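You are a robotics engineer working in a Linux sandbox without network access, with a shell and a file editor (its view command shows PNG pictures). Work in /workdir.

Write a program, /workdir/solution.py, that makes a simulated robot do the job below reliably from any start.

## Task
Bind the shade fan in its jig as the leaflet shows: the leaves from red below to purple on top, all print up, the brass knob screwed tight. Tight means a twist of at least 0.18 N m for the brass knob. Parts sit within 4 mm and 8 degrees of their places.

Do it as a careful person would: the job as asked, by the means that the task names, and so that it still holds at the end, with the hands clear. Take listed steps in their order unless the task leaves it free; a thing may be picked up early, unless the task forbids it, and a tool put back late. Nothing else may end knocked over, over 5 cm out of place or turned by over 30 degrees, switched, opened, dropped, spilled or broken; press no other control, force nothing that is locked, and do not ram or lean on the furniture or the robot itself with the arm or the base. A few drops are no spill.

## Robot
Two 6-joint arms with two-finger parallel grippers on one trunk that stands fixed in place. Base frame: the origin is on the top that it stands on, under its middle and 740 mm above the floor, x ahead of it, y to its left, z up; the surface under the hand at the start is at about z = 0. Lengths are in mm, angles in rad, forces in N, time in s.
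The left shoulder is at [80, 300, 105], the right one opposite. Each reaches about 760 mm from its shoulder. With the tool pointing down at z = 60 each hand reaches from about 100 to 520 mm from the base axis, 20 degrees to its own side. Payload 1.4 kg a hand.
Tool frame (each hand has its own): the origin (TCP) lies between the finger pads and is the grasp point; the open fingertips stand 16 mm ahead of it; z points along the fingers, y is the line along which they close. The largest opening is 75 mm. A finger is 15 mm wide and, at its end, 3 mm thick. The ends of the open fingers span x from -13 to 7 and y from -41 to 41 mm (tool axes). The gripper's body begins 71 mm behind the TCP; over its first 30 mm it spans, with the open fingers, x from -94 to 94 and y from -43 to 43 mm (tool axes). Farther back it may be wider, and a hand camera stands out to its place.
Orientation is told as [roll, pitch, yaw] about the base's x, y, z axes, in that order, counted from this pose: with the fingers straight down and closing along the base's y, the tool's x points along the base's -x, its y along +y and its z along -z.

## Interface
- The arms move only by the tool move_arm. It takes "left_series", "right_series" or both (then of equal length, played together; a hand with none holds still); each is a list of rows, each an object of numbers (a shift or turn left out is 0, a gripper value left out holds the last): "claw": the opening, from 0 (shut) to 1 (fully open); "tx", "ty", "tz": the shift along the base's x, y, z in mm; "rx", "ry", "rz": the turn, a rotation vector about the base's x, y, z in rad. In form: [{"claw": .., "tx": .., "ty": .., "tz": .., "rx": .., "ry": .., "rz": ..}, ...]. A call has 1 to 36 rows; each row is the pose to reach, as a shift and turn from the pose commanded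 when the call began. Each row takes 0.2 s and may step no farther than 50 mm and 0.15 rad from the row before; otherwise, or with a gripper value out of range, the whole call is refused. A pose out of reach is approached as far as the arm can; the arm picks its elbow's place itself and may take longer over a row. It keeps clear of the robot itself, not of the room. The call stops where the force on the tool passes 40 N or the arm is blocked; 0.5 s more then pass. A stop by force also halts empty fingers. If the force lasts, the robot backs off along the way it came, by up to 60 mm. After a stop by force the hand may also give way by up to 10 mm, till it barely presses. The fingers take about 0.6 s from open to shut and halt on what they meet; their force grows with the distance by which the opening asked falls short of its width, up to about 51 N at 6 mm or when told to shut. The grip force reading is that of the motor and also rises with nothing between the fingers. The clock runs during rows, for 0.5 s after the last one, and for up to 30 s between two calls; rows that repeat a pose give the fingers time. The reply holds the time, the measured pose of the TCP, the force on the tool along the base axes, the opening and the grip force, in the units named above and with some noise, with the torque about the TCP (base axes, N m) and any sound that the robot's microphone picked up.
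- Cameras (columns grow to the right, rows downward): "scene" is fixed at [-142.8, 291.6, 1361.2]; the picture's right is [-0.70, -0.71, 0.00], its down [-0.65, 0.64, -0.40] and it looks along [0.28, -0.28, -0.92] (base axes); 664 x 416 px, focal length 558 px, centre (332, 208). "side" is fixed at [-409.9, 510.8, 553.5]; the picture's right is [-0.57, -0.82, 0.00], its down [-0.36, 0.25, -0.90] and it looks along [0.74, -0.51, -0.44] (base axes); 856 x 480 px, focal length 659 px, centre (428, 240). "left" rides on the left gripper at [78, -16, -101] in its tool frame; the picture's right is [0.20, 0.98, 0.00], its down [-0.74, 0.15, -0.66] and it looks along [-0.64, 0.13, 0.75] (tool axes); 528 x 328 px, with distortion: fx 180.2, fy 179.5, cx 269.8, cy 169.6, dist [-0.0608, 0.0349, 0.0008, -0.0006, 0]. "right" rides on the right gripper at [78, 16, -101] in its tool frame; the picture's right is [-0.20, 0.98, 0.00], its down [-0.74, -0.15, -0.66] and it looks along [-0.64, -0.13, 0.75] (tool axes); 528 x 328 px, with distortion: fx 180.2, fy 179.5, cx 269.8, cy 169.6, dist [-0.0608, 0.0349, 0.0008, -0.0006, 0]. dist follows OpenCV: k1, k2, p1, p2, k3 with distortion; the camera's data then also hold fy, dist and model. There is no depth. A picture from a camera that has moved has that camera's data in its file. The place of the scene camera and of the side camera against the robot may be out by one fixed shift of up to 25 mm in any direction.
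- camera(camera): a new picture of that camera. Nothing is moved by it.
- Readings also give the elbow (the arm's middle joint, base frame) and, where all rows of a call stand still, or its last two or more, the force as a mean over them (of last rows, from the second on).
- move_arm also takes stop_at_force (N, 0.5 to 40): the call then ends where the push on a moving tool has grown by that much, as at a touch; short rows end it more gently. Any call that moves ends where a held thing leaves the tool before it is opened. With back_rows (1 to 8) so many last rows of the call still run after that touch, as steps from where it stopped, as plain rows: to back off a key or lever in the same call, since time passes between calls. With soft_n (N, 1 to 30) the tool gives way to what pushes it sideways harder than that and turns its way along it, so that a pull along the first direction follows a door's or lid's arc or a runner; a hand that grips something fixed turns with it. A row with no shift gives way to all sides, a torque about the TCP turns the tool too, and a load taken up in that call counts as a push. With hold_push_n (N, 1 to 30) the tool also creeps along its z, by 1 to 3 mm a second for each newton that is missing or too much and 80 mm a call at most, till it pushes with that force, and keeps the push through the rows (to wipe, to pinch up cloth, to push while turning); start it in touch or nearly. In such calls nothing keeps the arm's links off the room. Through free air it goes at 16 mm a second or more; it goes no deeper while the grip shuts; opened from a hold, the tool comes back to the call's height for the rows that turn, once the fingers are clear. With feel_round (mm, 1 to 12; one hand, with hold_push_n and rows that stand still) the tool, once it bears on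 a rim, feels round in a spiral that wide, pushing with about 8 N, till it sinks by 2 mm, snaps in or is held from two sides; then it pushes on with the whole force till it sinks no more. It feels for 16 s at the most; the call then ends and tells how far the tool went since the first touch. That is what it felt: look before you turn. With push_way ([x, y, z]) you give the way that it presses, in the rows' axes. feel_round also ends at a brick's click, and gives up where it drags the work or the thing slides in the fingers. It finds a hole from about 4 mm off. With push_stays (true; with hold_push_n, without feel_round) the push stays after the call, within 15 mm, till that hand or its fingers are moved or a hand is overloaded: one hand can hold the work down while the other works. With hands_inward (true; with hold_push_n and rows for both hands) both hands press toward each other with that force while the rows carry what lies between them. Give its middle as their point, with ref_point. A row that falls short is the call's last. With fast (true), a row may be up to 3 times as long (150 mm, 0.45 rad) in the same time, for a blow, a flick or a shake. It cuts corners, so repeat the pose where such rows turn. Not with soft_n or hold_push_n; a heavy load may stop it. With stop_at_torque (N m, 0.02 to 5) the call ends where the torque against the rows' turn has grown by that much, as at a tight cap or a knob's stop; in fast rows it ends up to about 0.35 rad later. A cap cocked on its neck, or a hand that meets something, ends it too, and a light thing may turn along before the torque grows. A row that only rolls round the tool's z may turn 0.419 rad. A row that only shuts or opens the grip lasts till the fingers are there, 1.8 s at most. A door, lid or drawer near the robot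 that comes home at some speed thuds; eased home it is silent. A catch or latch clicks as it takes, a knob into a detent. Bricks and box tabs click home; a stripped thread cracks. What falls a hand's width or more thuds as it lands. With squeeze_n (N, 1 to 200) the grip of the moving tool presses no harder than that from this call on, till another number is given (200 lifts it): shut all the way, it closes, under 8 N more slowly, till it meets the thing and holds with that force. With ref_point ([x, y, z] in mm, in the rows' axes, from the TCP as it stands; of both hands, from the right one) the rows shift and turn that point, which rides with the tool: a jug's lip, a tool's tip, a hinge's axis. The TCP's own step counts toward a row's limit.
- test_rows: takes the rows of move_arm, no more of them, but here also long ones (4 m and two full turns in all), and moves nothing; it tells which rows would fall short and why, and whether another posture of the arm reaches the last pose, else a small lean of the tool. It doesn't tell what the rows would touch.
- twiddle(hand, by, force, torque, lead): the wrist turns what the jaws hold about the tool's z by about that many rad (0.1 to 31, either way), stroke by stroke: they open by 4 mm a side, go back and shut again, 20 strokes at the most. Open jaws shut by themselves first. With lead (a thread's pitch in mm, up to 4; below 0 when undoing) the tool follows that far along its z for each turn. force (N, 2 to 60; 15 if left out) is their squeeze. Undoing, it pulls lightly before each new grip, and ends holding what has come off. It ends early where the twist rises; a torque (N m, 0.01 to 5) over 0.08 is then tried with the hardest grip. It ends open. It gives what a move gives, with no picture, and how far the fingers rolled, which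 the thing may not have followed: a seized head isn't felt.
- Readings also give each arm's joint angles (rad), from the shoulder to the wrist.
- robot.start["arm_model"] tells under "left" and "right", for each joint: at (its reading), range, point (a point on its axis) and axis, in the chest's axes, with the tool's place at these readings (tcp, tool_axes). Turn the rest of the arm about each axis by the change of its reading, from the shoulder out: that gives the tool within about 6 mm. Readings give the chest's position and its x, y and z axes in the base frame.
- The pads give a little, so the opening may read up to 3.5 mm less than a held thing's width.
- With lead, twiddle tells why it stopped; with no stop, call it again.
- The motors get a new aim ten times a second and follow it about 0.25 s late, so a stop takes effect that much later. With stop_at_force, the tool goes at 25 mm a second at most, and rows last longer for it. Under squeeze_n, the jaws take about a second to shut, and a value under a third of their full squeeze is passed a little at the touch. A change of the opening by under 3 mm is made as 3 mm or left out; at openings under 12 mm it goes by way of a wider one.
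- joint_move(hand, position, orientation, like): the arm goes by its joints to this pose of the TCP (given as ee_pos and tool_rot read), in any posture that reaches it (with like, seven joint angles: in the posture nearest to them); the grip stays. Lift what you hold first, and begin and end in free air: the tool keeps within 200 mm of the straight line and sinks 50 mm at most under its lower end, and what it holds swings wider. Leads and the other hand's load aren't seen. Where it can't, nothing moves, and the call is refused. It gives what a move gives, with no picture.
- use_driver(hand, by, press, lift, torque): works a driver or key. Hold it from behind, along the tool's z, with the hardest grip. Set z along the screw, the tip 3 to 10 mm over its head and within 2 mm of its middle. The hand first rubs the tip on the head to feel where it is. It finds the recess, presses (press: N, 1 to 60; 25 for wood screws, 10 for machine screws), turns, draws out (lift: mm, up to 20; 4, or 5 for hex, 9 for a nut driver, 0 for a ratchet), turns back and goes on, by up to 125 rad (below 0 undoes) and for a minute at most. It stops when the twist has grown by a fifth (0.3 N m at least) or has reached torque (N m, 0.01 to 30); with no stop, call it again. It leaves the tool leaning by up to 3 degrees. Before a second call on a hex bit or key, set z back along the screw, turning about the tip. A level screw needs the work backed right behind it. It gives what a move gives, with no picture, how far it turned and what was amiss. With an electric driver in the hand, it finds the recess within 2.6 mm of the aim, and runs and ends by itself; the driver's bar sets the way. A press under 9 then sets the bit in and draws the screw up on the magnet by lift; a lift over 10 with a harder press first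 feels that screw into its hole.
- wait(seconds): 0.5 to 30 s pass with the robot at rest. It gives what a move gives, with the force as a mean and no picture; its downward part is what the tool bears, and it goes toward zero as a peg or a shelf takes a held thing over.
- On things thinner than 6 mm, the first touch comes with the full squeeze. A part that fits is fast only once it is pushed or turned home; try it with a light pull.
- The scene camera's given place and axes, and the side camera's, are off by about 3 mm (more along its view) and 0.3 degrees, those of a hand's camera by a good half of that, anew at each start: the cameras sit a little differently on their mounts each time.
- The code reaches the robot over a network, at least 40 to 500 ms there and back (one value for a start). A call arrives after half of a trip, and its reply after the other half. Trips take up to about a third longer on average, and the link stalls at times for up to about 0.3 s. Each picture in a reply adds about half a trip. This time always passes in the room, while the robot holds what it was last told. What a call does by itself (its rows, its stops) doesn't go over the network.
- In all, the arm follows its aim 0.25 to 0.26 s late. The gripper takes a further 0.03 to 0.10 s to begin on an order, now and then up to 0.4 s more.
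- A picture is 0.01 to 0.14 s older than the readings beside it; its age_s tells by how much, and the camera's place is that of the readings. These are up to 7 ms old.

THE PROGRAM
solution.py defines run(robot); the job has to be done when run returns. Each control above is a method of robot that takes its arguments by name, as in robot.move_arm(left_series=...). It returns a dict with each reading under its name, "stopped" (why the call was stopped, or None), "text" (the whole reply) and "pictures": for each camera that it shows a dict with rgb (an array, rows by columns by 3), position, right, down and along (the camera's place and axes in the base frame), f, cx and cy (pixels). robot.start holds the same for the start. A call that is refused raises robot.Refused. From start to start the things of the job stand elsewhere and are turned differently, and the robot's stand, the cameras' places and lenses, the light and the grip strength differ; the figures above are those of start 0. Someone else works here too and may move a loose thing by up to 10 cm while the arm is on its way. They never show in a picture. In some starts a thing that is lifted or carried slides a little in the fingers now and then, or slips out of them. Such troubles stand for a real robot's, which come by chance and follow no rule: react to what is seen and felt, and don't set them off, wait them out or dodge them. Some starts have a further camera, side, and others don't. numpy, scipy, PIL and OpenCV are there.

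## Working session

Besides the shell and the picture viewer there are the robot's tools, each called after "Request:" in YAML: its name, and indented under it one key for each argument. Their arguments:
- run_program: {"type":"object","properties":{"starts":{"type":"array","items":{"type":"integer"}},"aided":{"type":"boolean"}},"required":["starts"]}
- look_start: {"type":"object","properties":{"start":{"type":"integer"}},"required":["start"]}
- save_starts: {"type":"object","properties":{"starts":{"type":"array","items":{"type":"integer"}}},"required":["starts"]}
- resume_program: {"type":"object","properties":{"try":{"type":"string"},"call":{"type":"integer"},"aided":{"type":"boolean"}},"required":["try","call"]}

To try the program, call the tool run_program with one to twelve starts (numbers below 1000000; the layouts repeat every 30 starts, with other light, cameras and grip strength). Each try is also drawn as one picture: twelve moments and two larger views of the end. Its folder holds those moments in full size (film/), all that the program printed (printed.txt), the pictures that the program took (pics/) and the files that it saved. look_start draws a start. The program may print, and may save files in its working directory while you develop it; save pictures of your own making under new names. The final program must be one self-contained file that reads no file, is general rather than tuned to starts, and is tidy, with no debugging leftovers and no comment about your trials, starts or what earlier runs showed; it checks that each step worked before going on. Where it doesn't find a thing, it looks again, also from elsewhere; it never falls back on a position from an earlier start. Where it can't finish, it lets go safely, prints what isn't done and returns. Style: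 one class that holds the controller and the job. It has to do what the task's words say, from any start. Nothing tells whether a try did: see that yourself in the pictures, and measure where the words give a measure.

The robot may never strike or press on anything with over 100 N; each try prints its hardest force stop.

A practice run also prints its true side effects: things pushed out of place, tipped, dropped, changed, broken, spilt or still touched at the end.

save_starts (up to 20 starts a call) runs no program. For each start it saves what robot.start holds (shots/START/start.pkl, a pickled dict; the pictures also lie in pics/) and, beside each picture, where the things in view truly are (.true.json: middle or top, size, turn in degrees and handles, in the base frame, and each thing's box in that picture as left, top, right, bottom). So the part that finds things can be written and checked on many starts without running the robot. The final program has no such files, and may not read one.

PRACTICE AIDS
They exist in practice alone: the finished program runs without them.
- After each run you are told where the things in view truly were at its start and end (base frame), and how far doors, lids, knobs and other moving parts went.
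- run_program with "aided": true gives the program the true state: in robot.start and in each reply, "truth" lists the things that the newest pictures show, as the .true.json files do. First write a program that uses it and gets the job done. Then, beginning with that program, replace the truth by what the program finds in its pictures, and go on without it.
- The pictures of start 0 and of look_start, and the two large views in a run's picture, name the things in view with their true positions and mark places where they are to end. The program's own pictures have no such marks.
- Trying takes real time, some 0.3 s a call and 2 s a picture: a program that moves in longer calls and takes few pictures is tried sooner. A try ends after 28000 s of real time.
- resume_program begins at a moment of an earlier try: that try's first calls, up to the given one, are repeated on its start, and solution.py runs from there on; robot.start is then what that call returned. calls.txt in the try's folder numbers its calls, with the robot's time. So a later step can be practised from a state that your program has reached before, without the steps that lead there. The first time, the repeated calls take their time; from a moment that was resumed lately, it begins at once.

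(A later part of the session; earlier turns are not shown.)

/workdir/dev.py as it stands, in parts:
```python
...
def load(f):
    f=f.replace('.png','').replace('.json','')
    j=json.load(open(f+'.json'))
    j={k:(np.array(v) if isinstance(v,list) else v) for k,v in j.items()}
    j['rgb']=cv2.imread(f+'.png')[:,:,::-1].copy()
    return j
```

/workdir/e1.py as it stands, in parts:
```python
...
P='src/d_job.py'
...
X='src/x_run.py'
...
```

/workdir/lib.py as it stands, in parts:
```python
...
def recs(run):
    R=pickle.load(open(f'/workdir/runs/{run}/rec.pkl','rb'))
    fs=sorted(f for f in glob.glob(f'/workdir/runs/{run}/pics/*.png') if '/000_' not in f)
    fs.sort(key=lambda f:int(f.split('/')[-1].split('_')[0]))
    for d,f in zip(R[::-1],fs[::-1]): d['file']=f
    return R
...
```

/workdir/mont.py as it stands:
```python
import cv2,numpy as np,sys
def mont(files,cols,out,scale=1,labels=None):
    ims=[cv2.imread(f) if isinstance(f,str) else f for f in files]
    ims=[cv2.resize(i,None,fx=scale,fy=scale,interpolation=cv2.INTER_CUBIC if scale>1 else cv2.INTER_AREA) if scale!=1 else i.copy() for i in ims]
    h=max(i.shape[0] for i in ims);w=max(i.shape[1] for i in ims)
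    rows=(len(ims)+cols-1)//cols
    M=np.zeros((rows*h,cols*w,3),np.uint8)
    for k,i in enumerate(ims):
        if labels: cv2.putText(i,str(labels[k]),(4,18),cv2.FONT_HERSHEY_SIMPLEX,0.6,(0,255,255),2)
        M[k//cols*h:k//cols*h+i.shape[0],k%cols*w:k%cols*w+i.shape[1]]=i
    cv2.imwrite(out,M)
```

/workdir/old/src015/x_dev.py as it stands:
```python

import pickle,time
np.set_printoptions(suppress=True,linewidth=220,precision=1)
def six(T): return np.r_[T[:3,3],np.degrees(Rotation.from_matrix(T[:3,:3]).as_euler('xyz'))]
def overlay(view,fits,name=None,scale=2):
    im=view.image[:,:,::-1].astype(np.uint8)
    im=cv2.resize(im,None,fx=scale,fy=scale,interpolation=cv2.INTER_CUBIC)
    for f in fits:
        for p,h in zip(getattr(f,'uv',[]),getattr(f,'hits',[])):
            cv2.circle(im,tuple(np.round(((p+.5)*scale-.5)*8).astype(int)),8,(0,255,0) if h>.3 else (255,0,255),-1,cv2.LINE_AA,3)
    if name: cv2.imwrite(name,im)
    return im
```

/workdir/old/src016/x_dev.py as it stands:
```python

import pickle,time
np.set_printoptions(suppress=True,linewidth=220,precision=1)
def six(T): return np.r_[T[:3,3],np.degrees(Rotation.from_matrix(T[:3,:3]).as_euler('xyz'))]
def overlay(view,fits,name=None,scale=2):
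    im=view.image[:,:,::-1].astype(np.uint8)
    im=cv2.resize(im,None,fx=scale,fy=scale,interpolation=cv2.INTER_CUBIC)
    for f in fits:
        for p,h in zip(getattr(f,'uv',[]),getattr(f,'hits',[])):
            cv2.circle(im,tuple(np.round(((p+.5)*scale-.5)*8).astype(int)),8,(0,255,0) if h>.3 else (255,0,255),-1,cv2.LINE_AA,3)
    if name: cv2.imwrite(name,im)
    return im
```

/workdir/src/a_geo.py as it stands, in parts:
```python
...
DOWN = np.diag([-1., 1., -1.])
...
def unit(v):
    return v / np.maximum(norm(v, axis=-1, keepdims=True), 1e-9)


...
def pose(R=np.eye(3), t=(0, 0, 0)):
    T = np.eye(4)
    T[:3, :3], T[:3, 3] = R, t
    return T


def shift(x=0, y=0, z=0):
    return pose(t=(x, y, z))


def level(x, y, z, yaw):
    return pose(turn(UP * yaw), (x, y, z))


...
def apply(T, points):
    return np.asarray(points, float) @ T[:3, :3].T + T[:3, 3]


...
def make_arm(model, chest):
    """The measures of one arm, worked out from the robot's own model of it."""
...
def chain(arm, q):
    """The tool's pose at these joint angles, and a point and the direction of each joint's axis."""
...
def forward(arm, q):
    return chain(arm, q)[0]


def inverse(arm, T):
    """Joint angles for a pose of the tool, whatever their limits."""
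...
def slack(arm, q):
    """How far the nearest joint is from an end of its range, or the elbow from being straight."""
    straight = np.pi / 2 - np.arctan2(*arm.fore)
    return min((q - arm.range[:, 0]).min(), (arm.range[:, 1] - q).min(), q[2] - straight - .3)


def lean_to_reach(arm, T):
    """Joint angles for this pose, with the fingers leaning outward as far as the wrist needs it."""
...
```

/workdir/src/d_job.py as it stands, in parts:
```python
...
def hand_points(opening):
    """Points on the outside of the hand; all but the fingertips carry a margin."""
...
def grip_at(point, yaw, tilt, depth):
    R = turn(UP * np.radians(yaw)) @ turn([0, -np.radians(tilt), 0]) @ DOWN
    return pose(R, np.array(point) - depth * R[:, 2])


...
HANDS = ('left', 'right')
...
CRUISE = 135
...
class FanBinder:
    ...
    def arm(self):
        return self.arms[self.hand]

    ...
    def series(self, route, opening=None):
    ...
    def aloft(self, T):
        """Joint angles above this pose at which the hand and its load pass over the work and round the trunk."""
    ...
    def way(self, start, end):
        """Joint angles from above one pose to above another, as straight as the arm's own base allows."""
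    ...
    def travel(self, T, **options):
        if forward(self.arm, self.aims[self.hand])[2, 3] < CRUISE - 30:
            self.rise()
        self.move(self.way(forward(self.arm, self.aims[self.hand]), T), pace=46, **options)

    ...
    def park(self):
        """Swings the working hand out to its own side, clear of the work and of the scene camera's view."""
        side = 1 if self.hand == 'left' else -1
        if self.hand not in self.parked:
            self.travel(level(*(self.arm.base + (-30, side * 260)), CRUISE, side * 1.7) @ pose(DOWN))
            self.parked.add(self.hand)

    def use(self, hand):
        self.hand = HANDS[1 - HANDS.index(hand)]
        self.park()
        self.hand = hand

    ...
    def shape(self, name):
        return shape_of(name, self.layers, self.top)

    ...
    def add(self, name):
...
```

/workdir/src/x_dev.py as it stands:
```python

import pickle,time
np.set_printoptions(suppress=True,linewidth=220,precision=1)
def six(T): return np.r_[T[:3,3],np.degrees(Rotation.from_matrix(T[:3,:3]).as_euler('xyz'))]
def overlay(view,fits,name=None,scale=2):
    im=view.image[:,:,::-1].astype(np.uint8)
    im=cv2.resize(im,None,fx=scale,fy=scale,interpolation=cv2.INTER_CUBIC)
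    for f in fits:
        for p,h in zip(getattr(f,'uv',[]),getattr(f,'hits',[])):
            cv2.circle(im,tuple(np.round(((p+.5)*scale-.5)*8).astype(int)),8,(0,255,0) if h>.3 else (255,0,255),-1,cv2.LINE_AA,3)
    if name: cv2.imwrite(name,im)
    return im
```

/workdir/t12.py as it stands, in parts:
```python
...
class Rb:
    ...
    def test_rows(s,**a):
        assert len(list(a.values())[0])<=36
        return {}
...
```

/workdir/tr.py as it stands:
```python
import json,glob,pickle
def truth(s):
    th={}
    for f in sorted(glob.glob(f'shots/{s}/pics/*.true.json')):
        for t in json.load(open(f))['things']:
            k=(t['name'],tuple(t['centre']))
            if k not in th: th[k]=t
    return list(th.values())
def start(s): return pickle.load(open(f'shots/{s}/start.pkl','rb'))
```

```bash
cd /workdir && grep -an "BEGIN knob" runs/018_start15/log.txt | head -3; awk '/BEGIN knob/{f=1} f' runs/018_start15/log.txt | grep -av "  fit\|watch\|DIP" | cut -c1-260 | head -70
```

```text
1430:581 794 BEGIN knob
1602:713 968 BEGIN knob
1630:741 994 BEGIN knob
581 794 BEGIN knob
585 800 LOCATED knob left [188.7 511.1  -1.3   6.   -1.   -0.1] TRUE [205.0, 498.0, 7.0] -115.0 tilt 0 z [0.0, 13.0]
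587 800 PLAN knob left [  0.   0.  16. 180.   0. -60.] True
591 803    short left row 11, 12, 13, 14, 15 (row 11: the arm would meet the robot's body; short by 21.0 mm and 0.035 rad; no clear posture reaches the last pose from here; it does w
593 803    short left row 16, 17, 19, 20 (row 16: the arm would meet the robot's body; short by 7.0 mm and 0.0 rad; no clear posture reaches the last pose from here; it does with the
608 815 STROKE 11 [array([0., 0., 0.]), array([ 3.9, -0.8,  1.5]), array([ 2.1, -3.1, -1.9])]
608 815   post [-64.7   0.8  67. ]
619 831 TOOK knob 26.60 [-3.1 -0.  -2.6  0.1 -2.4  0.1]
627 843   TOUCH [-0.4  6.1] [-0.9  6.6 -2.2] 67.43
633 849   TOUCH [ 0.9 -0.5] [ 1.  -0.2 -1.5] 67.58
643 860   TOUCH [0.1 0.8] [-1.2  0.3 -3.1] 64.92
643 860 THREADED knob 24
645 864   END [-0.02, -0.08, 0.07] [0.5, -0.9, 8.3] 26.30
664 876 STROKE 12 [array([0., 0., 0.]), array([ 5. , -0.9,  4.5]), array([ 3.2, -3.6,  3.1])]
665 876 KNOB 7.49 TRUE [169.0, 381.0, 70.0] 56.0 tilt 0 z [64.0, 77.0] TRUE [233.0, 377.0, 32.0] -4.0 tilt 0 z [0.0, 64.0]
668 884    twist 0.05 J6 -1.59
668 884   END [0.02, -0.08, 0.05] [-1.2, -1.4, 4.1] 26.90
671 888 KNOB 7.31 TRUE [170.0, 382.0, 70.0] -29.0 tilt 0 z [63.0, 76.0] TRUE [233.0, 377.0, 32.0] -4.0 tilt 0 z [0.0, 64.0]
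674 896    twist 0.02 J6 -1.58
674 896   END [0.03, 0.03, 0.02] [0.2, -0.7, 2.1] 27.20
677 900 KNOB 2.80 TRUE [170.0, 382.0, 70.0] -114.0 tilt 0 z [63.0, 76.0] TRUE [233.0, 377.0, 32.0] -4.0 tilt 0 z [0.0, 64.0]
680 908    twist 0.03 J6 -1.57
680 908   END [0.02, 0.03, 0.03] [1.6, -1.5, 4.3] 27.70
683 913 KNOB 2.52 TRUE [170.0, 382.0, 69.0] 162.0 tilt 0 z [63.0, 76.0] TRUE [233.0, 377.0, 32.0] -4.0 tilt 0 z [0.0, 64.0]
686 920    twist 0.05 J6 -1.57
686 920   END [-0.03, 0.05, 0.05] [0.1, -0.8, 3.8] 27.40
689 925 KNOB 2.47 TRUE [170.0, 382.0, 69.0] 79.0 tilt 0 z [63.0, 76.0] TRUE [233.0, 377.0, 32.0] -4.0 tilt 0 z [0.0, 64.0]
692 933    twist 0.08 J6 -1.57
692 933   END [-0.05, -0.04, 0.08] [-1.4, -1.4, 2.5] 26.90
695 937 KNOB 1.93 TRUE [170.0, 382.0, 69.0] -2.0 tilt 0 z [62.0, 75.0] TRUE [233.0, 377.0, 32.0] -4.0 tilt 0 z [0.0, 64.0]
698 945    twist 0.01 J6 -1.58
698 945   END [0.04, 0.0, 0.01] [0.3, -1.0, 1.6] 26.90
701 949 KNOB 2.08 TRUE [170.0, 381.0, 69.0] -87.0 tilt 0 z [62.0, 75.0] TRUE [233.0, 377.0, 32.0] -4.0 tilt 0 z [0.0, 64.0]
704 957    twist 0.04 J6 -1.58
704 957   END [0.04, -0.11, 0.04] [0.0, 0.2, 0.2] 27.70
707 961 TROUBLE knob RuntimeError('the knob is not on the post') @ ['screw_knob', 'knob_gap', 'knob_gap']
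713 968 LOCATED jig left [231.7 390.5   0.4   4.6   1.5  -6.3] TRUE [233.0, 377.0, 32.0] -4.0 tilt 0 z [0.0, 64.0]
713 968 BEGIN knob
716 969 LOCATED knob left [164.3 393.4  64.5   2.1   0.2  -5.6] TRUE [170.0, 382.0, 68.0] -170.0 tilt 0 z [62.0, 75.0]
733 981 STROKE 12 [array([0., 0., 0.]), array([-0. ,  1.3, -1.3]), array([ 2. ,  3.4, -0.9])]
734 981 KNOB 1.83 TRUE [170.0, 382.0, 68.0] -170.0 tilt 0 z [62.0, 75.0] TRUE [233.0, 377.0, 32.0] -4.0 tilt 0 z [0.0, 64.0]
735 981 TEXT move_arm ["left hand out of reach, approached as far as the arm can: row 2 (row 2: the arm would meet the robot's body; short by 5.0 mm and 0.017 rad)"]
735 982 TROUBLE knob RuntimeError('the arm stopped: out of reach') @ ['screw_knob', 'move', 'play']
741 994 LOCATED jig left [230.9 389.6   2.2   4.1   1.5  -6.2] TRUE [233.0, 377.0, 32.0] -4.0 tilt 0 z [0.0, 64.0]
741 994 BEGIN knob
744 996 LOCATED knob left [163.4 393.6  63.7   3.2   0.4  -5.7] TRUE [170.0, 382.0, 68.0] -170.0 tilt 0 z [62.0, 75.0]
761 1007 STROKE 12 [array([0., 0., 0.]), array([ 0.3,  1.5, -1.1]), array([ 2.6,  3.6, -0.6])]
762 1007 KNOB 1.94 TRUE [170.0, 382.0, 68.0] -170.0 tilt 0 z [62.0, 75.0] TRUE [233.0, 377.0, 32.0] -4.0 tilt 0 z [0.0, 64.0]
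763 1007 TEXT move_arm ["left hand out of reach, approached as far as the arm can: row 1 (row 1: the arm would meet the robot's body; short by 3.0 mm and 0.0 rad)"]
763 1009 TROUBLE knob RuntimeError('the arm stopped: out of reach') @ ['screw_knob', 'move', 'play']
769 1020 LOCATED jig left [231.2 390.    2.2   3.7   1.1  -6.2] TRUE [233.0, 377.0, 32.0] -4.0 tilt 0 z [0.0, 64.0]
769 1020 BEGIN knob
772 1022 LOCATED knob left [163.6 392.9  63.6   2.5   0.1  -5.8] TRUE [170.0, 382.0, 68.0] -170.0 tilt 0 z [62.0, 75.0]
788 1032 TEXT move_arm ["left hand out of reach, approached as far as the arm can: row 3 (row 3: the arm would meet the robot's body; short by 1.0 mm and 0.07 rad)"]
788 1033 TROUBLE knob RuntimeError('the arm stopped: out of reach') @ ['screw_knob', 'survey_stroke', 'survey_stroke', 'go', 'move', 'play']
794 1044 LOCATED jig left [230.6 389.6   1.9   3.8   1.6  -6.3] TRUE [233.0, 377.0, 32.0] -4.0 tilt 0 z [0.0, 64.0]
794 1044 BEGIN knob
797 1046 LOCATED knob left [163.6 393.5  64.3   2.6   0.7  -5.8] TRUE [170.0, 382.0, 68.0] -170.0 tilt 0 z [62.0, 75.0]
813 1056 TEXT move_arm ["left hand out of reach, approached as far as the arm can: row 3 (row 3: the arm would meet the robot's body; short by 0.0 mm and 0.07 rad)"]
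813 1058 TROUBLE knob RuntimeError('the arm stopped: out of reach') @ ['screw_knob', 'survey_stroke', 'survey_stroke', 'go', 'move', 'play']
819 1069 LOCATED jig left [231.6 389.8   2.    3.6   1.2  -6.3] TRUE [233.0, 377.0, 32.0] -4.0 tilt 0 z [0.0, 64.0]
819 1069 BEGIN knob
822 1070 LOCATED knob left [164.3 392.8  63.6   2.   -0.5  -5.8] TRUE [170.0, 382.0, 68.0] -170.0 tilt 0 z [62.0, 75.0]
838 1081 TEXT move_arm ["left hand out of reach, approached as far as the arm can: row 3 (row 3: the arm would meet the robot's body; short by 1.0 mm and 0.14 rad)"]
838 1082 TROUBLE knob RuntimeError('the arm stopped: out of reach') @ ['screw_knob', 'survey_stroke', 'survey_stroke', 'go', 'move', 'play']
844 1093 LOCATED jig left [231.1 389.7   2.4   4.2   1.5  -6.3] TRUE [233.0, 377.0, 32.0] -4.0 tilt 0 z [0.0, 64.0]
844 1093 BEGIN knob
847 1094 LOCATED knob left [163.9 393.2  63.8   3.   -0.2  -5.8] TRUE [170.0, 382.0, 68.0] -170.0 tilt 0 z [62.0, 75.0]
863 1105 TEXT move_arm ["left hand out of reach, approached as far as the arm can: row 3 (row 3: the arm would meet the robot's body; short by 1.0 mm and 0.087 rad)"]
863 1106 TROUBLE knob RuntimeError('the arm stopped: out of reach') @ ['screw_knob', 'survey_stroke', 'survey_stroke', 'go', 'move', 'play']
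```

```bash
cd /workdir && awk '/BEGIN knob/{f=1} f' runs/018_start2/log.txt | grep -av "  fit\|watch\|DIP" | cut -c1-200 | awk '/short/{c++; if(c%12!=1) next} {print}' | head -60; python3 - <<'E'
from tr import *
for k in range(30):
    T={t['name']:t for t in truth(k) if 'size' in t}
    kn=T['brass knob'];print(k,kn['centre'],end='; ')
print([ (t['name'],t['centre']) for t in truth(2)])
E
```

```text
539 949 BEGIN knob
543 960 TEXT move_arm ['the right forearm leant on something, up to 5 N']
546 963 TEXT move_arm ['the right forearm leant on something, up to 15 N']
547 970 LOCATED knob right [  42.8 -180.6    6.7   -3.1   -3.5    0.2] TRUE [31.0, -157.0, 7.0] 154.0 tilt 0 z [0.0, 13.0]
548 970    short right row 17, 18, 19, 20, 21 (row 17: the arm would meet the robot's body; short by 58.0 mm and 0.122 rad; no clear posture reaches the last pose from here)
560 970    short right row 5, 6, 7, 8, 9 (row 5: the arm would meet the robot's body; short by 51.0 mm and 0.017 rad; no clear posture reaches the last pose from here)
572 970    short right row 12, 13, 14, 15, 16 (row 12: the arm would meet the robot's body; short by 100.0 mm and 0.349 rad; no clear posture reaches the last pose from here)
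584 970    short right row 7, 8, 9, 10, 11 (row 7: the arm would meet the robot's body; short by 50.0 mm and 0.0 rad; no clear posture reaches the last pose from here)
597 1000    short left row 28, 29, 30, 31, 32 (row 28: the arm would meet the robot's body; short by 48.0 mm and 0.14 rad; no clear posture reaches the last pose from here)
609 1000    short left row 28, 29, 30, 31, 32 (row 28: the arm would meet the robot's body; short by 50.0 mm and 0.052 rad; no clear posture reaches the last pose from here)
621 1000    short left row 25, 26, 27, 28, 29 (row 25: the arm would meet the robot's body; short by 52.0 mm and 0.0 rad; no clear posture reaches the last pose from here)
633 1000    short left row 22, 23, 24, 25, 26 (row 22: the arm would meet the robot's body; short by 48.0 mm and 0.0 rad; no clear posture reaches the last pose from here)
636 1000 TROUBLE knob RuntimeError('the knob is out of reach') @ ['plan', 'plan']
643 1033 LOCATED jig right [ 296.4 -224.2   -2.    -3.2   -0.4  -88.9] TRUE [305.0, -220.0, 32.0] -90.0 tilt 0 z [0.0, 64.0]
643 1033 BEGIN knob
646 1039 LOCATED knob right [  45.5 -181.6    4.5   -4.6   -3.1    0.2] TRUE [31.0, -157.0, 7.0] 154.0 tilt 0 z [0.0, 13.0]
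655 1039    short right row 9, 10, 11, 12, 13 (row 9: the arm would meet the robot's body; short by 98.0 mm and 0.244 rad; no clear posture reaches the last pose from here)
667 1039    short right row 19, 20, 21, 22, 23 (row 19: the arm would meet the robot's body; short by 88.0 mm and 0.436 rad; no clear posture reaches the last pose from here)
680 1061    short right row 23, 24, 25, 26, 27 (row 23: the arm would meet the robot's body; short by 55.0 mm and 0.017 rad; no clear posture reaches the last pose from here)
692 1061    short right row 22, 23, 24, 25, 26 (row 22: the arm would meet the robot's body; short by 55.0 mm and 0.017 rad; no clear posture reaches the last pose from here; it does w
704 1061    short right row 22, 23, 24, 25, 26 (row 22: the arm would meet the robot's body; short by 72.0 mm and 0.0 rad; no clear posture reaches the last pose from here; it does wit
709 1061 PLAN knob left [ -0.9   3.3  15.4 180.   20.  105. ] True
727 1104 STROKE 11 [array([0., 0., 0.]), array([ 2.8, -2.2, -0.8]), array([ 4.9, -4.4,  0.9])]
727 1104   post [-64.5   0.   67. ]
731 1109 TROUBLE knob RuntimeError('the knob cannot be taken like this') @ ['take', 'take']
739 1130 LOCATED jig right [ 296.6 -224.8   -1.2   -1.8   -1.1  -89. ] TRUE [305.0, -220.0, 32.0] -90.0 tilt 0 z [0.0, 64.0]
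739 1130 BEGIN knob
745 1138 LOCATED knob right [  44.6 -181.4    4.9   -3.3   -2.9    0.1] TRUE [31.0, -157.0, 7.0] 154.0 tilt 0 z [0.0, 13.0]
754 1147    short left row 29, 30, 31, 32, 33 (row 29: the arm would meet the robot's body; short by 52.0 mm and 0.157 rad; no clear posture reaches the last pose from here)
766 1147    short left row 26, 27, 28, 29, 30 (row 26: the arm would meet the robot's body; short by 51.0 mm and 0.087 rad; no clear posture reaches the last pose from here)
775 1147 TROUBLE knob RuntimeError('the knob is out of reach') @ ['plan', 'plan']
782 1172 LOCATED jig right [ 296.1 -223.4   -2.4   -3.3   -0.1  -89. ] TRUE [305.0, -220.0, 32.0] -90.0 tilt 0 z [0.0, 64.0]
782 1172 BEGIN knob
785 1178 LOCATED knob right [  44.8 -180.9    5.1   -3.6   -2.9    0.1] TRUE [31.0, -157.0, 7.0] 154.0 tilt 0 z [0.0, 13.0]
788 1178    short right row 6, 7, 8, 9, 10 (row 6: the arm would meet the robot's body; short by 59.0 mm and 0.052 rad; no clear posture reaches the last pose from here)
800 1178    short right row 14, 15, 16, 17, 18 (row 14: the arm would meet the robot's body; short by 55.0 mm and 0.017 rad; no clear posture reaches the last pose from here)
812 1178    short right row 13, 14, 15, 16, 17 (row 13: the arm would meet the robot's body; short by 53.0 mm and 0.0 rad; no clear posture reaches the last pose from here)
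824 1178    short right row 10, 11, 12, 13, 14 (row 10: the arm would meet the robot's body; short by 53.0 mm and 0.0 rad; no clear posture reaches the last pose from here; it does wit
837 1210    short left row 29, 30, 31, 32, 33 (row 29: the arm would meet the robot's body; short by 50.0 mm and 0.157 rad; no clear posture reaches the last pose from here)
849 1210    short left row 28, 29, 30, 31, 32 (row 28: the arm would meet the robot's body; short by 52.0 mm and 0.052 rad; no clear posture reaches the last pose from here)
861 1210    short left row 25, 26, 27, 28, 29 (row 25: the arm would meet the robot's body; short by 54.0 mm and 0.0 rad; no clear posture reaches the last pose from here)
873 1210    short left row 22, 23, 24, 25, 26 (row 22: the arm would meet the robot's body; short by 30.0 mm and 0.0 rad; no clear posture reaches the last pose from here)
875 1210 PLAN knob left [ -0.9   3.3  15.4 180.   20.  105. ] False
879 1241 TROUBLE knob RuntimeError('the knob cannot be taken like this') @ ['take', 'take']
887 1263 LOCATED jig right [ 296.2 -223.1   -1.7   -1.6   -0.5  -89. ] TRUE [305.0, -220.0, 32.0] -90.0 tilt 0 z [0.0, 64.0]
887 1263 BEGIN knob
893 1271 LOCATED knob right [  44.8 -181.4    4.3   -4.7   -2.3    0.1] TRUE [31.0, -157.0, 7.0] 154.0 tilt 0 z [0.0, 13.0]
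896 1280 PLAN knob left [ -0.9   3.3  15.4 180.   20.  105. ] True
898 1288 TROUBLE knob RuntimeError('the jig is not where it was') @ ['survey', 'survey', 'refind']
905 1308 LOCATED jig right [ 296.1 -223.5   -2.4   -3.5    0.2  -88.9] TRUE [305.0, -220.0, 32.0] -90.0 tilt 0 z [0.0, 64.0]
905 1308 BEGIN knob
908 1314 LOCATED knob right [  44.6 -181.     4.5   -2.7   -2.8    0.1] TRUE [31.0, -157.0, 7.0] 154.0 tilt 0 z [0.0, 13.0]
910 1321 PLAN knob left [ -0.9   3.3  15.4 180.   20.  105. ] False
914 1332 TROUBLE knob RuntimeError('the knob cannot be taken like this') @ ['take', 'take']
922 1354 LOCATED jig right [ 296.4 -223.6   -3.    -3.3   -0.1  -89. ] TRUE [305.0, -220.0, 32.0] -90.0 tilt 0 z [0.0, 64.0]
922 1354 BEGIN knob
928 1362 LOCATED knob right [  45.  -181.9    3.1   -5.5   -2.8    0.1] TRUE [31.0, -157.0, 7.0] 154.0 tilt 0 z [0.0, 13.0]
935 1370 PLAN knob left [ -0.9   3.3  15.4 180.   20.  105. ] False
939 1384 TROUBLE knob RuntimeError('the knob cannot be taken like this') @ ['take', 'take']
952 1422 LOCATED jig right [ 296.4 -224.2   -3.2   -3.3   -0.3  -88.9] TRUE [305.0, -220.0, 32.0] -90.0 tilt 0 z [0.0, 64.0]
0 [328.0, 0.0, 7.0]; 1 [393.0, -218.0, 7.0]; 2 [31.0, -157.0, 7.0]; 3 [256.0, -560.0, 7.0]; 4 [101.0, -86.0, 7.0]; 5 [153.0, -82.0, 7.0]; 6 [103.0, -100.0, 7.0]; 7 [141.0, -196.0, 7.0]; 8 [454.0, -133.0, 7.0]; 9 [92.0, 171.0, 7.0]; 10 [100.0, -133.0, 7.0]; 11 [194.0, -217.0, 7.0]; 12 [194.0, -127.0, 7.0]; 13 [96.0, 136.0, 7.0]; 14 [193.0, -244.0, 7.0]; 15 [205.0, 498.0, 7.0]; 16 [141.0, -145.0, 7.0]; 17 [187.0, -208.0, 7.0]; 18 [119.0, -224.0, 7.0]; 19 [222.0, -46.0, 7.0]; 20 [159.0, -233.0, 7.0]; 21 [102.0, 172.0, 7.0]; 22 [166.0, -158.0, 7.0]; 23 [475.0, -130.0, 7.0]; 24 [192.0, 418.0, 7.0]; 25 [167.0, -71.0, 7.0]; 26 [60.0, -166.0, 7.0]; 27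 [232.0, -147.0, 7.0]; 28 [454.0, -270.0, 7.0]; 29 [217.0, 405.0, 7.0]; [('binding jig', [305.0, -220.0, 32.0]), ('back cover', [475.0, -215.0, 29.0]), ('red shade leaf', [432.0, 29.0, 16.0]), ('orange shade leaf', [302.0, -488.0, 16.0]), ('yellow shade leaf', [159.0, -530.0, 16.0]), ('green shade leaf', [358.0, 28.0, 16.0]), ('teal shade leaf', [210.0, 26.0, 16.0]), ('blue shade leaf', [231.0, -509.0, 16.0]), ('purple shade leaf', [373.0, -468.0, 16.0]), ('front cover', [284.0, 27.0, 16.0]), ('brass knob', [31.0, -157.0, 7.0]), ('leaf rest', [266.0, -499.0, 7.0]), ('tape cuttings box', [575.0, 235.0, 35.0]), ('leaf rest', [321.0, 27.0, 7.0])]
```

```bash
cd /workdir && python3 - <<'E'
import cv2,glob
from mont import mont
ims=[cv2.imread(f) for f in ['shots/2/pics/000_scene.png','shots/18/pics/000_scene.png','shots/26/pics/000_scene.png']+glob.glob('shots/2/pics/000_side.png')+glob.glob('shots/18/pics/000_side.png')+glob.glob('shots/26/pics/000_side.png')]
print(len(ims))
ims=[cv2.resize(i,(760,int(760*i.shape[0]/i.shape[1]))) for i in ims[:4]]
ims=[cv2.copyMakeBorder(i,0,480-i.shape[0],0,0,0) if i.shape[0]<480 else i[:480] for i in ims]
mont(ims,2,'v/a.png')
E
```

```text
6
```

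View /workdir/v/a.png

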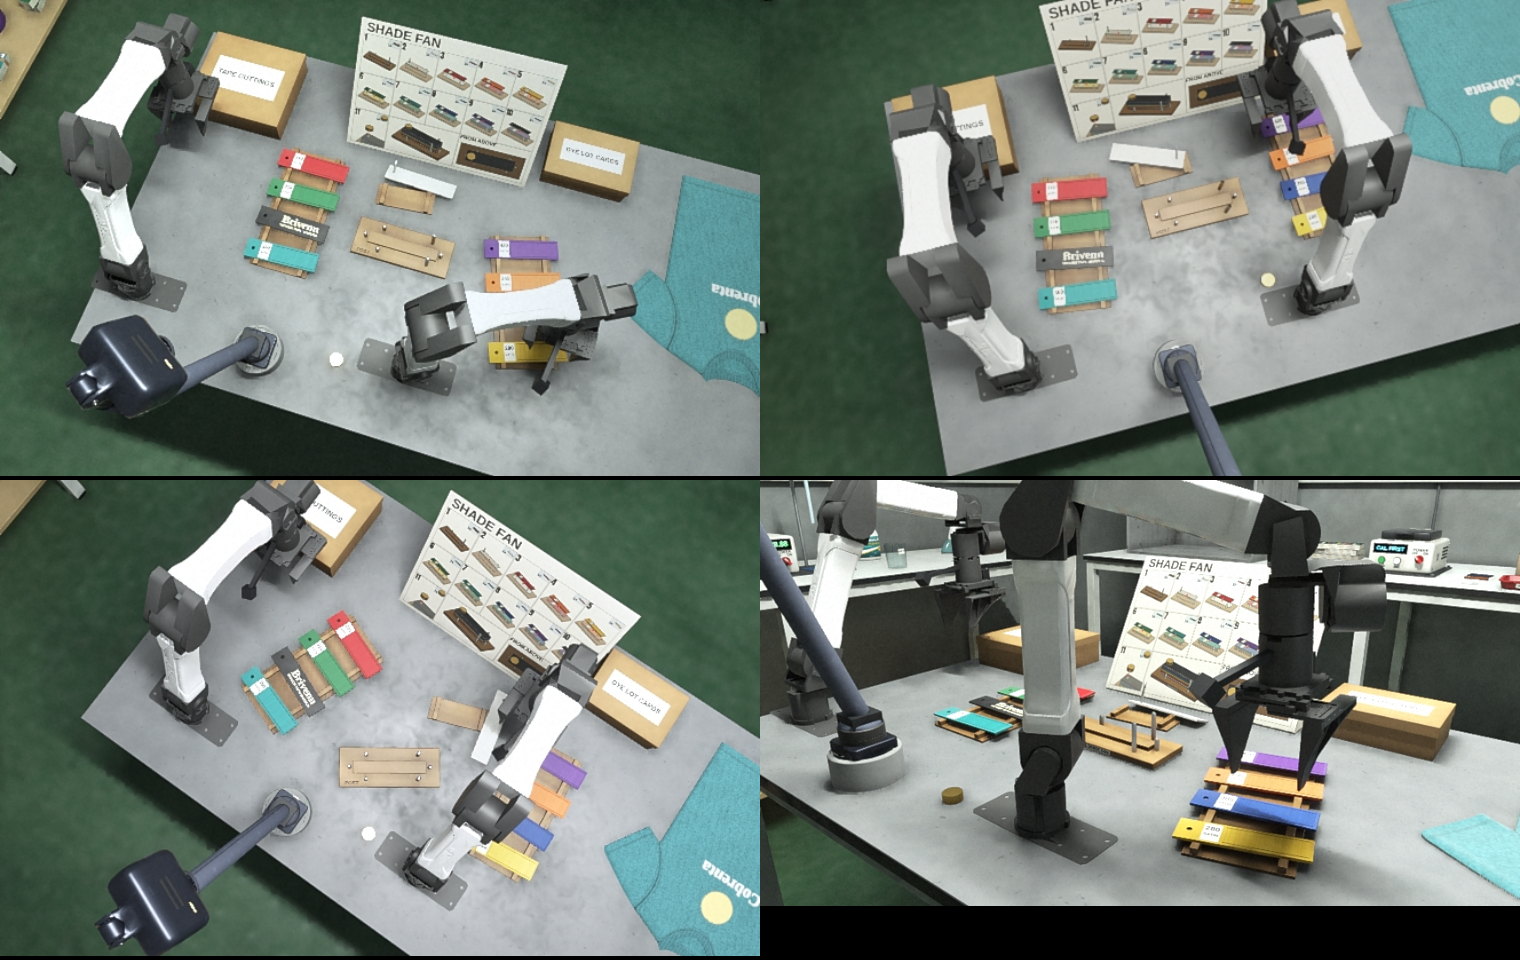

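```bash
cd /workdir && cp -r src old/src018 && cat > src/x_self.py <<'E'

class Ex(FanBinder):
    def run(s):
        out={}
        for s.hand in HANDS: s.park()
        spots=[(31,-157),(44,-181),(60,-166),(60,-190),(119,-224),(105,-242),(159,-233),(140,-247)]
        for hand in HANDS:
            s.use(hand)
            s.travel(level(250,-150 if hand=='right' else 50,CRUISE,.6 if hand=='right' else -.9)@pose(DOWN),opening=45)
            for p in spots:
                for tilt in (-25,-12,0,15,30):
                    for yaw in range(0,360,20):
                        T=level(*p,0,0)@grip_at((0,0,6),yaw,tilt,10)
                        if slack(s.arm,inverse(s.arm,T))<.07: continue
                        marks=s.way(forward(s.arm,s.aims[hand]),T)
                        route=marks[:-1:len(marks)//30+1]+marks[-1:]+[lean_to_reach(s.arm,T)]
                        out[hand,p,tilt,yaw]=(len(route),s.robot.test_rows(**s.series(route)).get(hand+' hand would fall short'))
        pickle.dump(out,open('out.pkl','wb'));print(len(out))
def run(robot): Ex(robot).run()
E
cat src/a_geo.py src/b_vis.py src/c_find.py src/d_job.py src/x_dev.py src/x_self.py > solution.py
```

```text
(no output)
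```

Request:
run_program:
  starts: [2]
  aided: true

```text
start 2: the program ran to its end; ended at 382 s after 709 calls; force stops 0; side effects: none; picture: runs/019_start2/film.png
truly, at the start (base frame, mm): binding jig middle [305.0, -220.0, 32.0], turned -90.0 degrees; back cover middle [475.0, -215.0, 29.0], turned -93.0 degrees; red shade leaf middle [432.0, 29.0, 16.0], turned -90.0 degrees; orange shade leaf middle [302.0, -488.0, 16.0], turned -73.0 degrees; yellow shade leaf middle [159.0, -530.0, 16.0], turned -72.0 degrees; green shade leaf middle [358.0, 28.0, 16.0], turned -88.0 degrees; teal shade leaf middle [210.0, 26.0, 16.0], turned -87.0 degrees; blue shade leaf middle [231.0, -509.0, 16.0], turned -77.0 degrees; purple shade leaf middle [373.0, -468.0, 16.0], turned -75.0 degrees; front cover middle [284.0, 27.0, 16.0], turned -91.0 degrees; brass knob middle [31.0, -157.0, 7.0], turned 154.0 degrees; leaf rest middle [266.0, -499.0, 7.0], turned -74.0 degrees; tape cuttings box middle [575.0, 235.0, 35.0], turned -90.0 degrees; leaf rest middle [321.0, 27.0, 7.0], turned -89.0 degrees
truly, at the end (base frame, mm): binding jig middle [305.0, -220.0, 32.0], turned -90.0 degrees; back cover middle [475.0, -215.0, 29.0], turned -93.0 degrees; red shade leaf middle [432.0, 29.0, 16.0], turned -90.0 degrees; orange shade leaf middle [302.0, -488.0, 16.0], turned -73.0 degrees; yellow shade leaf middle [159.0, -530.0, 16.0], turned -72.0 degrees; green shade leaf middle [358.0, 28.0, 16.0], turned -88.0 degrees; teal shade leaf middle [210.0, 26.0, 16.0], turned -87.0 degrees; blue shade leaf middle [231.0, -509.0, 16.0], turned -77.0 degrees; purple shade leaf middle [373.0, -468.0, 16.0], turned -75.0 degrees; front cover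 middle [284.0, 27.0, 16.0], turned -91.0 degrees; brass knob middle [31.0, -157.0, 7.0], turned 154.0 degrees; cover rest middle [419.0, -193.0, 7.0], turned -85.0 degrees; leaf rest middle [321.0, 27.0, 7.0], turned -89.0 degrees; leaflet middle [617.0, -231.0, 133.0], turned -89.0 degrees; leaf rest middle [266.0, -499.0, 7.0], turned -74.0 degrees
704
```

```bash
cd /workdir; python3 - <<'E'
import pickle,re
o=pickle.load(open('runs/019_start2/out.pkl','rb'))
spots=[(31,-157),(44,-181),(60,-166),(60,-190),(119,-224),(105,-242),(159,-233),(140,-247)]
for p in spots:
    print(p)
    for tilt in (-25,-12,0,15,30):
        row=''
        for hand in ('right','left'):
            for yaw in range(0,360,20):
                r=o.get((hand,p,tilt,yaw))
                if r is None: c='   '
                elif not r[1]: c='  O'
                else:
                    m=re.search(r'short by ([\d.]+) mm',r[1]);c='%3d'%min(999,float(m.group(1)))
                row+=c
            row+=' |'
        print('%3d'%tilt,row)
print([v for k,v in o.items() if v[1] and k[0]=='left'][:3])
E
```

```text
(31, -157)
-25  49 22  O  O 21 83120  7  O  O 20 44  7  6       57 51 | 46 20                    6 10                         |
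-12  42 22  6  O  O 72120 84  O  O 17 41 97         101 46 | 40 21                    O  5                      43 |
  0  38 22 21  O  O 42 47  O  O 17 19 36                40 | 35 20                    O 15 18 27 37 32 22 21 31 38 |
 15  29 19 30 24  9 83 83 23 21 26 23                      | 26                      17 26 20 22 28 20  O  O 18 29 |
 30     24 34 33 58115113 23 33 38                         | 13                         32 20 15 11 34113  6  O  9 |
(44, -181)
-25  97 66 65 64 60 54 70 61 65 67 12 13 12       15 34 50 | 59 61                   77102                         |
-12  62 61 61 61 60 48 55 60 61 62 63  2  3          80 76 | 57 58                   59 57                         |
  0  60 60 58 59 59 71 68 58 58 59 60 98                89 | 56 57                   59 57 57                   57 |
 15  64 61 60 59 59101 93 59 60 62 65                      | 58 57                   59 58 59 60 59 58 48 54 57 58 |
 30     15 12 62 70 11116 66  6  5                         | 59                         59 60 61 61 58 40 54 59 60 |
(60, -166)
-25  65 62 59  O  O 16 92 74 63 64 65 13  4       37 48 65 | 58 60                   60 59                         |
-12  61 59 58  O  O 31 33 58 60 61 61101             99 61 | 58 58                   59 59                         |
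  0  58 58 59  O 30 62 51 58 59 60 61 84             82 60 | 57 57                   57 57 57 56             56 57 |
 15  62 60 59 37 71 94 77 59 60 62 62                   61 | 58 57                   59 59 58 56 45 27 26 45 56 58 |
 30   5 19 58 44 99  6 94 59  4137                         | 59                         61 60 56 34  O 45 32 56 60 |
(60, -190)
-25 120  7 65 64 60 60 63 65 11  9 11  7          16 35 61 | 58 61                   61 77                         |
-12 140 62 62 61 60 72 61 60 62  2  1 22 38       78103107 | 57 58                   59 57                         |
  0  67 59 59 59 61 86 69 58 60 61 99 34            151100 | 56 57                   59 57                         |
 15  81 77 62 60 84107 88 67 77 81106                  103 | 57                         59 59 60 59 58 58 59 60 59 |
 30      9  2 61101 12100 19 13                            | 59                         59 60 61 61 60 60 61 61 60 |
(119, -224)
-25  10  O 56 89 99  9  5  6 51 38  6       12 39 57 79  5 |     O 55                56                            |
-12  73  O 60 97 91 64  9  6120 15 33       35 78 91  8  8 |                         53                            |
  0  84  4 65103 88 78 95 80 19 52             85123151 98 |                                                       |
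 15  95 68 78118 91 93109116 10                     118111 |                                                       |
 30  13 80 82  5101  8 18                                7 |                                  55 60 61 61 61 60 46 |
(105, -242)
-25 100  7  4118112170117116104 23 21     3  5 22 29 43 44 |                         66                            |
-12 144134108  9182149 84 64 15 39 89        9 16 12 21126 |                                                       |
  0  75  8112 14  5 72 58 80117 90            110106107114 |                                                       |
 15   3  6111 19  6 13195193 10                     194195 |                                                       |
 30 208211101  4210206198                                  |                                  63 61 61105 66 67    |
(159, -233)
-25   O  O  O  O  O  O  9  7 71 41  7  8 26 44 77102  O  O |        O                40                            |
-12   O  O 52 50 22  O 18  5  5 88          92 90  O  O  O |        O                30                            |
  0   O 37 73 67 11  O  6 55104                78  O  O  O |                                                       |
 15   O 66103 91 31 52 37 61                      47 54 34 |                                                       |
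 30  53 84 10111 69  2  7                             4 70 |                                   O  O  O  O  6  O  8 |
(140, -247)
-25   O 37 86 99  7  8  8 55 40 22       16 40 50 70  9  3 |        O                60                            |
-12   O 57 97 92 67  7  6123114 31      132109 91  5  5 77 |                                                       |
  0   O 62103 91 77 93 96 71 64            100 34128100 88 |                                                       |
 15  72 74118 92 92111115 12                     119112 97 |                                                       |
 30  80 76  8104 24  9                               27 14 |                                      4 19 31 30 16    |
[(15, "row 15 (row 15: the arm would meet the robot's body; short by 46.0 mm and 0.035 rad; no clear posture reaches the last pose from here; it does with the tool turned by [-0.471, 0.0, 0.227] rad about the base axes)"), (15, "row 15 (row 15: the arm would meet the robot's body; short by 20.0 mm and 0.0 rad; no clear posture reaches the last pose from here; it does with the tool turned by [-0.227, -0.087, 0.105] rad about the base axes)"), (18, "row 17, 18 (row 17: the arm would meet the robot's body; short by 6.0 mm and 0.035 rad; no clear posture reaches the last pose from here; it does with the tool turned by [0.087, 0.244, 0.0] rad about the base axes)")]
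```

```bash
cd /workdir && cat > src/x_self.py <<'E'

class Ex(FanBinder):
    def run(s):
        out={}
        for s.hand in HANDS: s.park()
        hand='right'
        for actual,claw in ((75,None),(75,33),(33,None),(0,None)):
            s.travel(level(170,-150,CRUISE,1.)@pose(DOWN),opening=actual)
            for p in ((60,-172),(119,-224)):
                for yaw in range(0,360,20):
                    T=level(*p,0,0)@grip_at((0,0,6),yaw,-12,10)
                    if slack(s.arm,inverse(s.arm,T))<.07: continue
                    route=[s.aloft(shift(*unit(T[:2,3]-s.arm.base)*60)@T),s.aloft(T),lean_to_reach(s.arm,T)]
                    out[actual,claw,p,yaw]=s.robot.test_rows(**s.series(route,claw)).get(hand+' hand would fall short')
        pickle.dump(out,open('out.pkl','wb'));print(len(out))
def run(robot): Ex(robot).run()
E
cat src/a_geo.py src/b_vis.py src/c_find.py src/d_job.py src/x_dev.py src/x_self.py > solution.py
```

```text
(no output)
```

Request:
run_program:
  starts: [2]
  aided: true

```text
start 2: the program ran to its end; ended at 80 s after 126 calls; force stops 0; side effects: none; picture: runs/020_start2/film.png
truly, at the start (base frame, mm): binding jig middle [305.0, -220.0, 32.0], turned -90.0 degrees; back cover middle [475.0, -215.0, 29.0], turned -93.0 degrees; red shade leaf middle [432.0, 29.0, 16.0], turned -90.0 degrees; orange shade leaf middle [302.0, -488.0, 16.0], turned -73.0 degrees; yellow shade leaf middle [159.0, -530.0, 16.0], turned -72.0 degrees; green shade leaf middle [358.0, 28.0, 16.0], turned -88.0 degrees; teal shade leaf middle [210.0, 26.0, 16.0], turned -87.0 degrees; blue shade leaf middle [231.0, -509.0, 16.0], turned -77.0 degrees; purple shade leaf middle [373.0, -468.0, 16.0], turned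 -75.0 degrees; front cover middle [284.0, 27.0, 16.0], turned -91.0 degrees; brass knob middle [31.0, -157.0, 7.0], turned 154.0 degrees; leaf rest middle [266.0, -499.0, 7.0], turned -74.0 degrees; tape cuttings box middle [575.0, 235.0, 35.0], turned -90.0 degrees; leaf rest middle [321.0, 27.0, 7.0], turned -89.0 degrees
truly, at the end (base frame, mm): binding jig middle [305.0, -220.0, 32.0], turned -90.0 degrees; back cover middle [475.0, -215.0, 29.0], turned -93.0 degrees; red shade leaf middle [432.0, 29.0, 16.0], turned -90.0 degrees; orange shade leaf middle [302.0, -488.0, 16.0], turned -73.0 degrees; yellow shade leaf middle [159.0, -530.0, 16.0], turned -72.0 degrees; green shade leaf middle [358.0, 28.0, 16.0], turned -88.0 degrees; teal shade leaf middle [210.0, 26.0, 16.0], turned -87.0 degrees; blue shade leaf middle [231.0, -509.0, 16.0], turned -77.0 degrees; purple shade leaf middle [373.0, -468.0, 16.0], turned -75.0 degrees; front cover middle [284.0, 27.0, 16.0], turned -91.0 degrees; brass knob middle [31.0, -157.0, 7.0], turned 154.0 degrees; leaf rest middle [321.0, 27.0, 7.0], turned -89.0 degrees; cover rest middle [419.0, -193.0, 7.0], turned -85.0 degrees; leaf rest middle [266.0, -499.0, 7.0], turned -74.0 degrees
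120
```

```bash
cd /workdir; python3 - <<'E'
import pickle,re
o=pickle.load(open('runs/020_start2/out.pkl','rb'))
for p in ((60,-172),(119,-224)):
    print(p,' '.join('%7d'%y for y in range(0,360,20)))
    for a in ((75,None),(75,33),(33,None),(0,None)):
        row=''
        for yaw in range(0,360,20):
            r=o.get(a+(p,yaw),0)
            if r==0: c=' '*8
            elif not r: c='       O'
            else:
                m=re.search(r'row (\d+): .*short by ([\d.]+) mm',r);c='%8s'%('%s:%d'%(m.group(1),float(m.group(2))))
            row+=c
        print('%10s'%str(a),row)
E
```

```text
(60, -172)       0      20      40      60      80     100     120     140     160     180     200     220     240     260     280     300     320     340
(75, None)     3:62    3:62    3:62    3:57       O    3:40    3:57     1:3    1:14    3:62    3:89    2:62                                    2:49    3:89
  (75, 33)     3:62    3:62    3:62    3:57       O    3:40    3:57     1:3    1:14    3:62    3:89    2:62                                    2:49    3:89
(33, None)     3:62    3:61    3:60    3:56       O    3:40    3:56     1:3    1:14    3:61    3:62    2:35                                    2:19    3:61
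 (0, None)     3:14     3:6       O       O       O    3:40    3:33     1:3    1:14    3:14    3:26    2:35                                    2:19    3:29
(119, -224)       0      20      40      60      80     100     120     140     160     180     200     220     240     260     280     300     320     340
(75, None)    3:117       O    3:58    3:96    3:91   3:112    2:32    2:43    2:68   2:147   2:184                   2:178   2:115    2:71    2:49    2:20
  (75, 33)    3:117       O    3:58    3:96    3:91   3:112    2:32    2:43    2:68   2:147   2:184                   2:178   2:115    2:71    2:49    2:20
(33, None)        O       O    3:58    3:96    3:91    3:66    2:32    2:37    2:44   2:117   2:157                   2:150    2:69    2:43    2:25    2:20
 (0, None)        O       O    3:58    3:96    3:91    3:66    2:32    2:37    2:44   2:113   2:157                   2:150    2:60    2:29    2:25    2:20
```

```bash
cd /workdir && cat > t27.py <<'E'
from lib import *
from tr import *
exec(open('src/d_job.py').read())
st=start(2);ch=np.array(st['chest position']);A={h:make_arm(st['arm_model'][h],ch) for h in HANDS}
def d(p): return norm(p[:2]+(.27*max(p[2]-90,0),0))
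seen=set()
for r in recs('018_start2'):
    if r['n']>540 and r['hand'] in HANDS:
        q=r['q'][r['hand']];T,P,X=chain(A[r['hand']],q);w=apply(T,A[r['hand']].wrist)
        row=(r['hand'],np.round(q*5)/5)
        if d(w)<130 and str(row) not in seen:
            seen.add(str(row));print(r['n'],r['hand'],q,'J4 %.0f wrist %.0f'%(d(P[3]),d(w)),'w+35 %.0f w-35 %.0f'%(d(w+35*X[4]),d(w-35*X[4])),'hand %.0f'%min(d(p) for p in apply(T,hand_points(75))),w,T[:3,3])
E
python3 t27.py; grep -a "leant" runs/01[68]*/log.txt | cut -c1-120; sed -n '/BEGIN knob/,$p' runs/018_start2/log.txt | head -14 | cut -c1-200
```

```text
runs/018_start2/log.txt:543 960 TEXT move_arm ['the right forearm leant on something, up to 5 N']
runs/018_start2/log.txt:546 963 TEXT move_arm ['the right forearm leant on something, up to 15 N']
539 949 BEGIN knob
543 960 TEXT move_arm ['the right forearm leant on something, up to 5 N']
544 963       fit knob [  20.4 -169.6    1.2    0.2    0.6    0. ] d [ 8.1 -5.2  0.2  0.2  0.6  0. ] -42 0.08 1.00
544 963       fit knob [  20.6 -169.6    1.6    0.1    0.7    0. ] d [ 0.2 -0.   0.4 -0.1  0.1 -0. ] -42 0.08 1.00
544 963       fit knob [  33.  -163.9    0.5    0.    -0.1   -0. ] d [-1.3  0.5 -0.5  0.  -0.1 -0. ] -40 0.10 1.00
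544 963       fit knob [  33.4 -163.7    0.5   -0.1    0.1   -0. ] d [ 0.3  0.2 -0.1 -0.1  0.1 -0. ] -40 0.10 1.00
544 963       fit knob [ -14.5 -160.8    1.     0.1   -0.7   -0. ] d [-4.9  3.6  0.   0.1 -0.7 -0. ] -34 0.20 1.00
544 963       fit knob [ -14.8 -160.8    0.7    0.3   -0.9   -0. ] d [-0.2  0.  -0.3  0.2 -0.3 -0. ] -36 0.19 1.00
544 963       fit knob [  57.8 -176.4    5.2   -1.5    0.4   -0. ] d [ 7.5  2.1  4.2 -1.5  0.4 -0. ] 36 0.95 1.00
544 963       fit knob [  57.9 -176.5    5.4   -2.3    0.3   -0. ] d [ 0.1 -0.2  0.2 -0.9 -0.1  0. ] 36 0.95 1.00
546 963 TEXT move_arm ['the right forearm leant on something, up to 15 N']
547 970       fit knob [  42.7 -180.6    6.5   -3.    -2.6    0.2] d [-15.2  -4.1   0.9  -0.7  -2.9   0.1] 40 0.90 1.00
547 970       fit knob [  42.8 -180.6    6.7   -3.1   -3.5    0.2] d [ 0.2  0.   0.2 -0.  -0.9  0. ] 41 0.91 1.00
547 970 LOCATED knob right [  42.8 -180.6    6.7   -3.1   -3.5    0.2] TRUE [31.0, -157.0, 7.0] 154.0 tilt 0 z [0.0, 13.0]
```

```bash
cd /workdir && sed -i 's/d(w)<130/d(w)<175/' t27.py && python3 t27.py | head; sed -i 's/^np.set_printoptions.*/&/' src/x_dev.py; sed -n 538,548p runs/018_start2/calls.txt | cut -c1-300
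```

```text
544 right [ 2.1 -0.3  2.   1.4  1.6 -1. ] J4 140 wrist 135 w+35 169 w-35 102 hand 75 [ -30.5 -132.2  301.8] [  13.  -134.8  135.4]
646 right [ 1.5 -0.3  2.   1.4  1.6  1. ] J4 180 wrist 164 w+35 188 w-35 145 hand 82 [  66.2 -108.3  302. ] [  27.3 -128.5  135.6]
730 left [1.6 0.6 1.  1.1 1.7 0.3] J4 160 wrist 171 w+35 199 w-35 144 hand 42 [  32.7 -144.3  307.2] [  46.8 -174.6  138.5]
742 right [ 1.5 -0.3  2.   1.4  1.6  1. ] J4 190 wrist 174 w+35 195 w-35 158 hand 84 [  78.7 -108.8  302.4] [  38.1 -126.9  136.2]
938 left [1.6 0.6 1.1 1.1 1.7 0.3] J4 156 wrist 168 w+35 196 w-35 141 hand 39 [  32.9 -141.3  303.6] [  44.8 -173.6  135.2]
538 949.3 s move_arm
539 949.8 s camera
540 950.6 s test_rows
541 952.1 s move_arm
542 960.4 s move_arm
543 963.1 s move_arm
544 963.6 s camera
545 964.4 s test_rows
546 970.0 s move_arm
547 970.5 s camera
548 971.3 s test_rows
```

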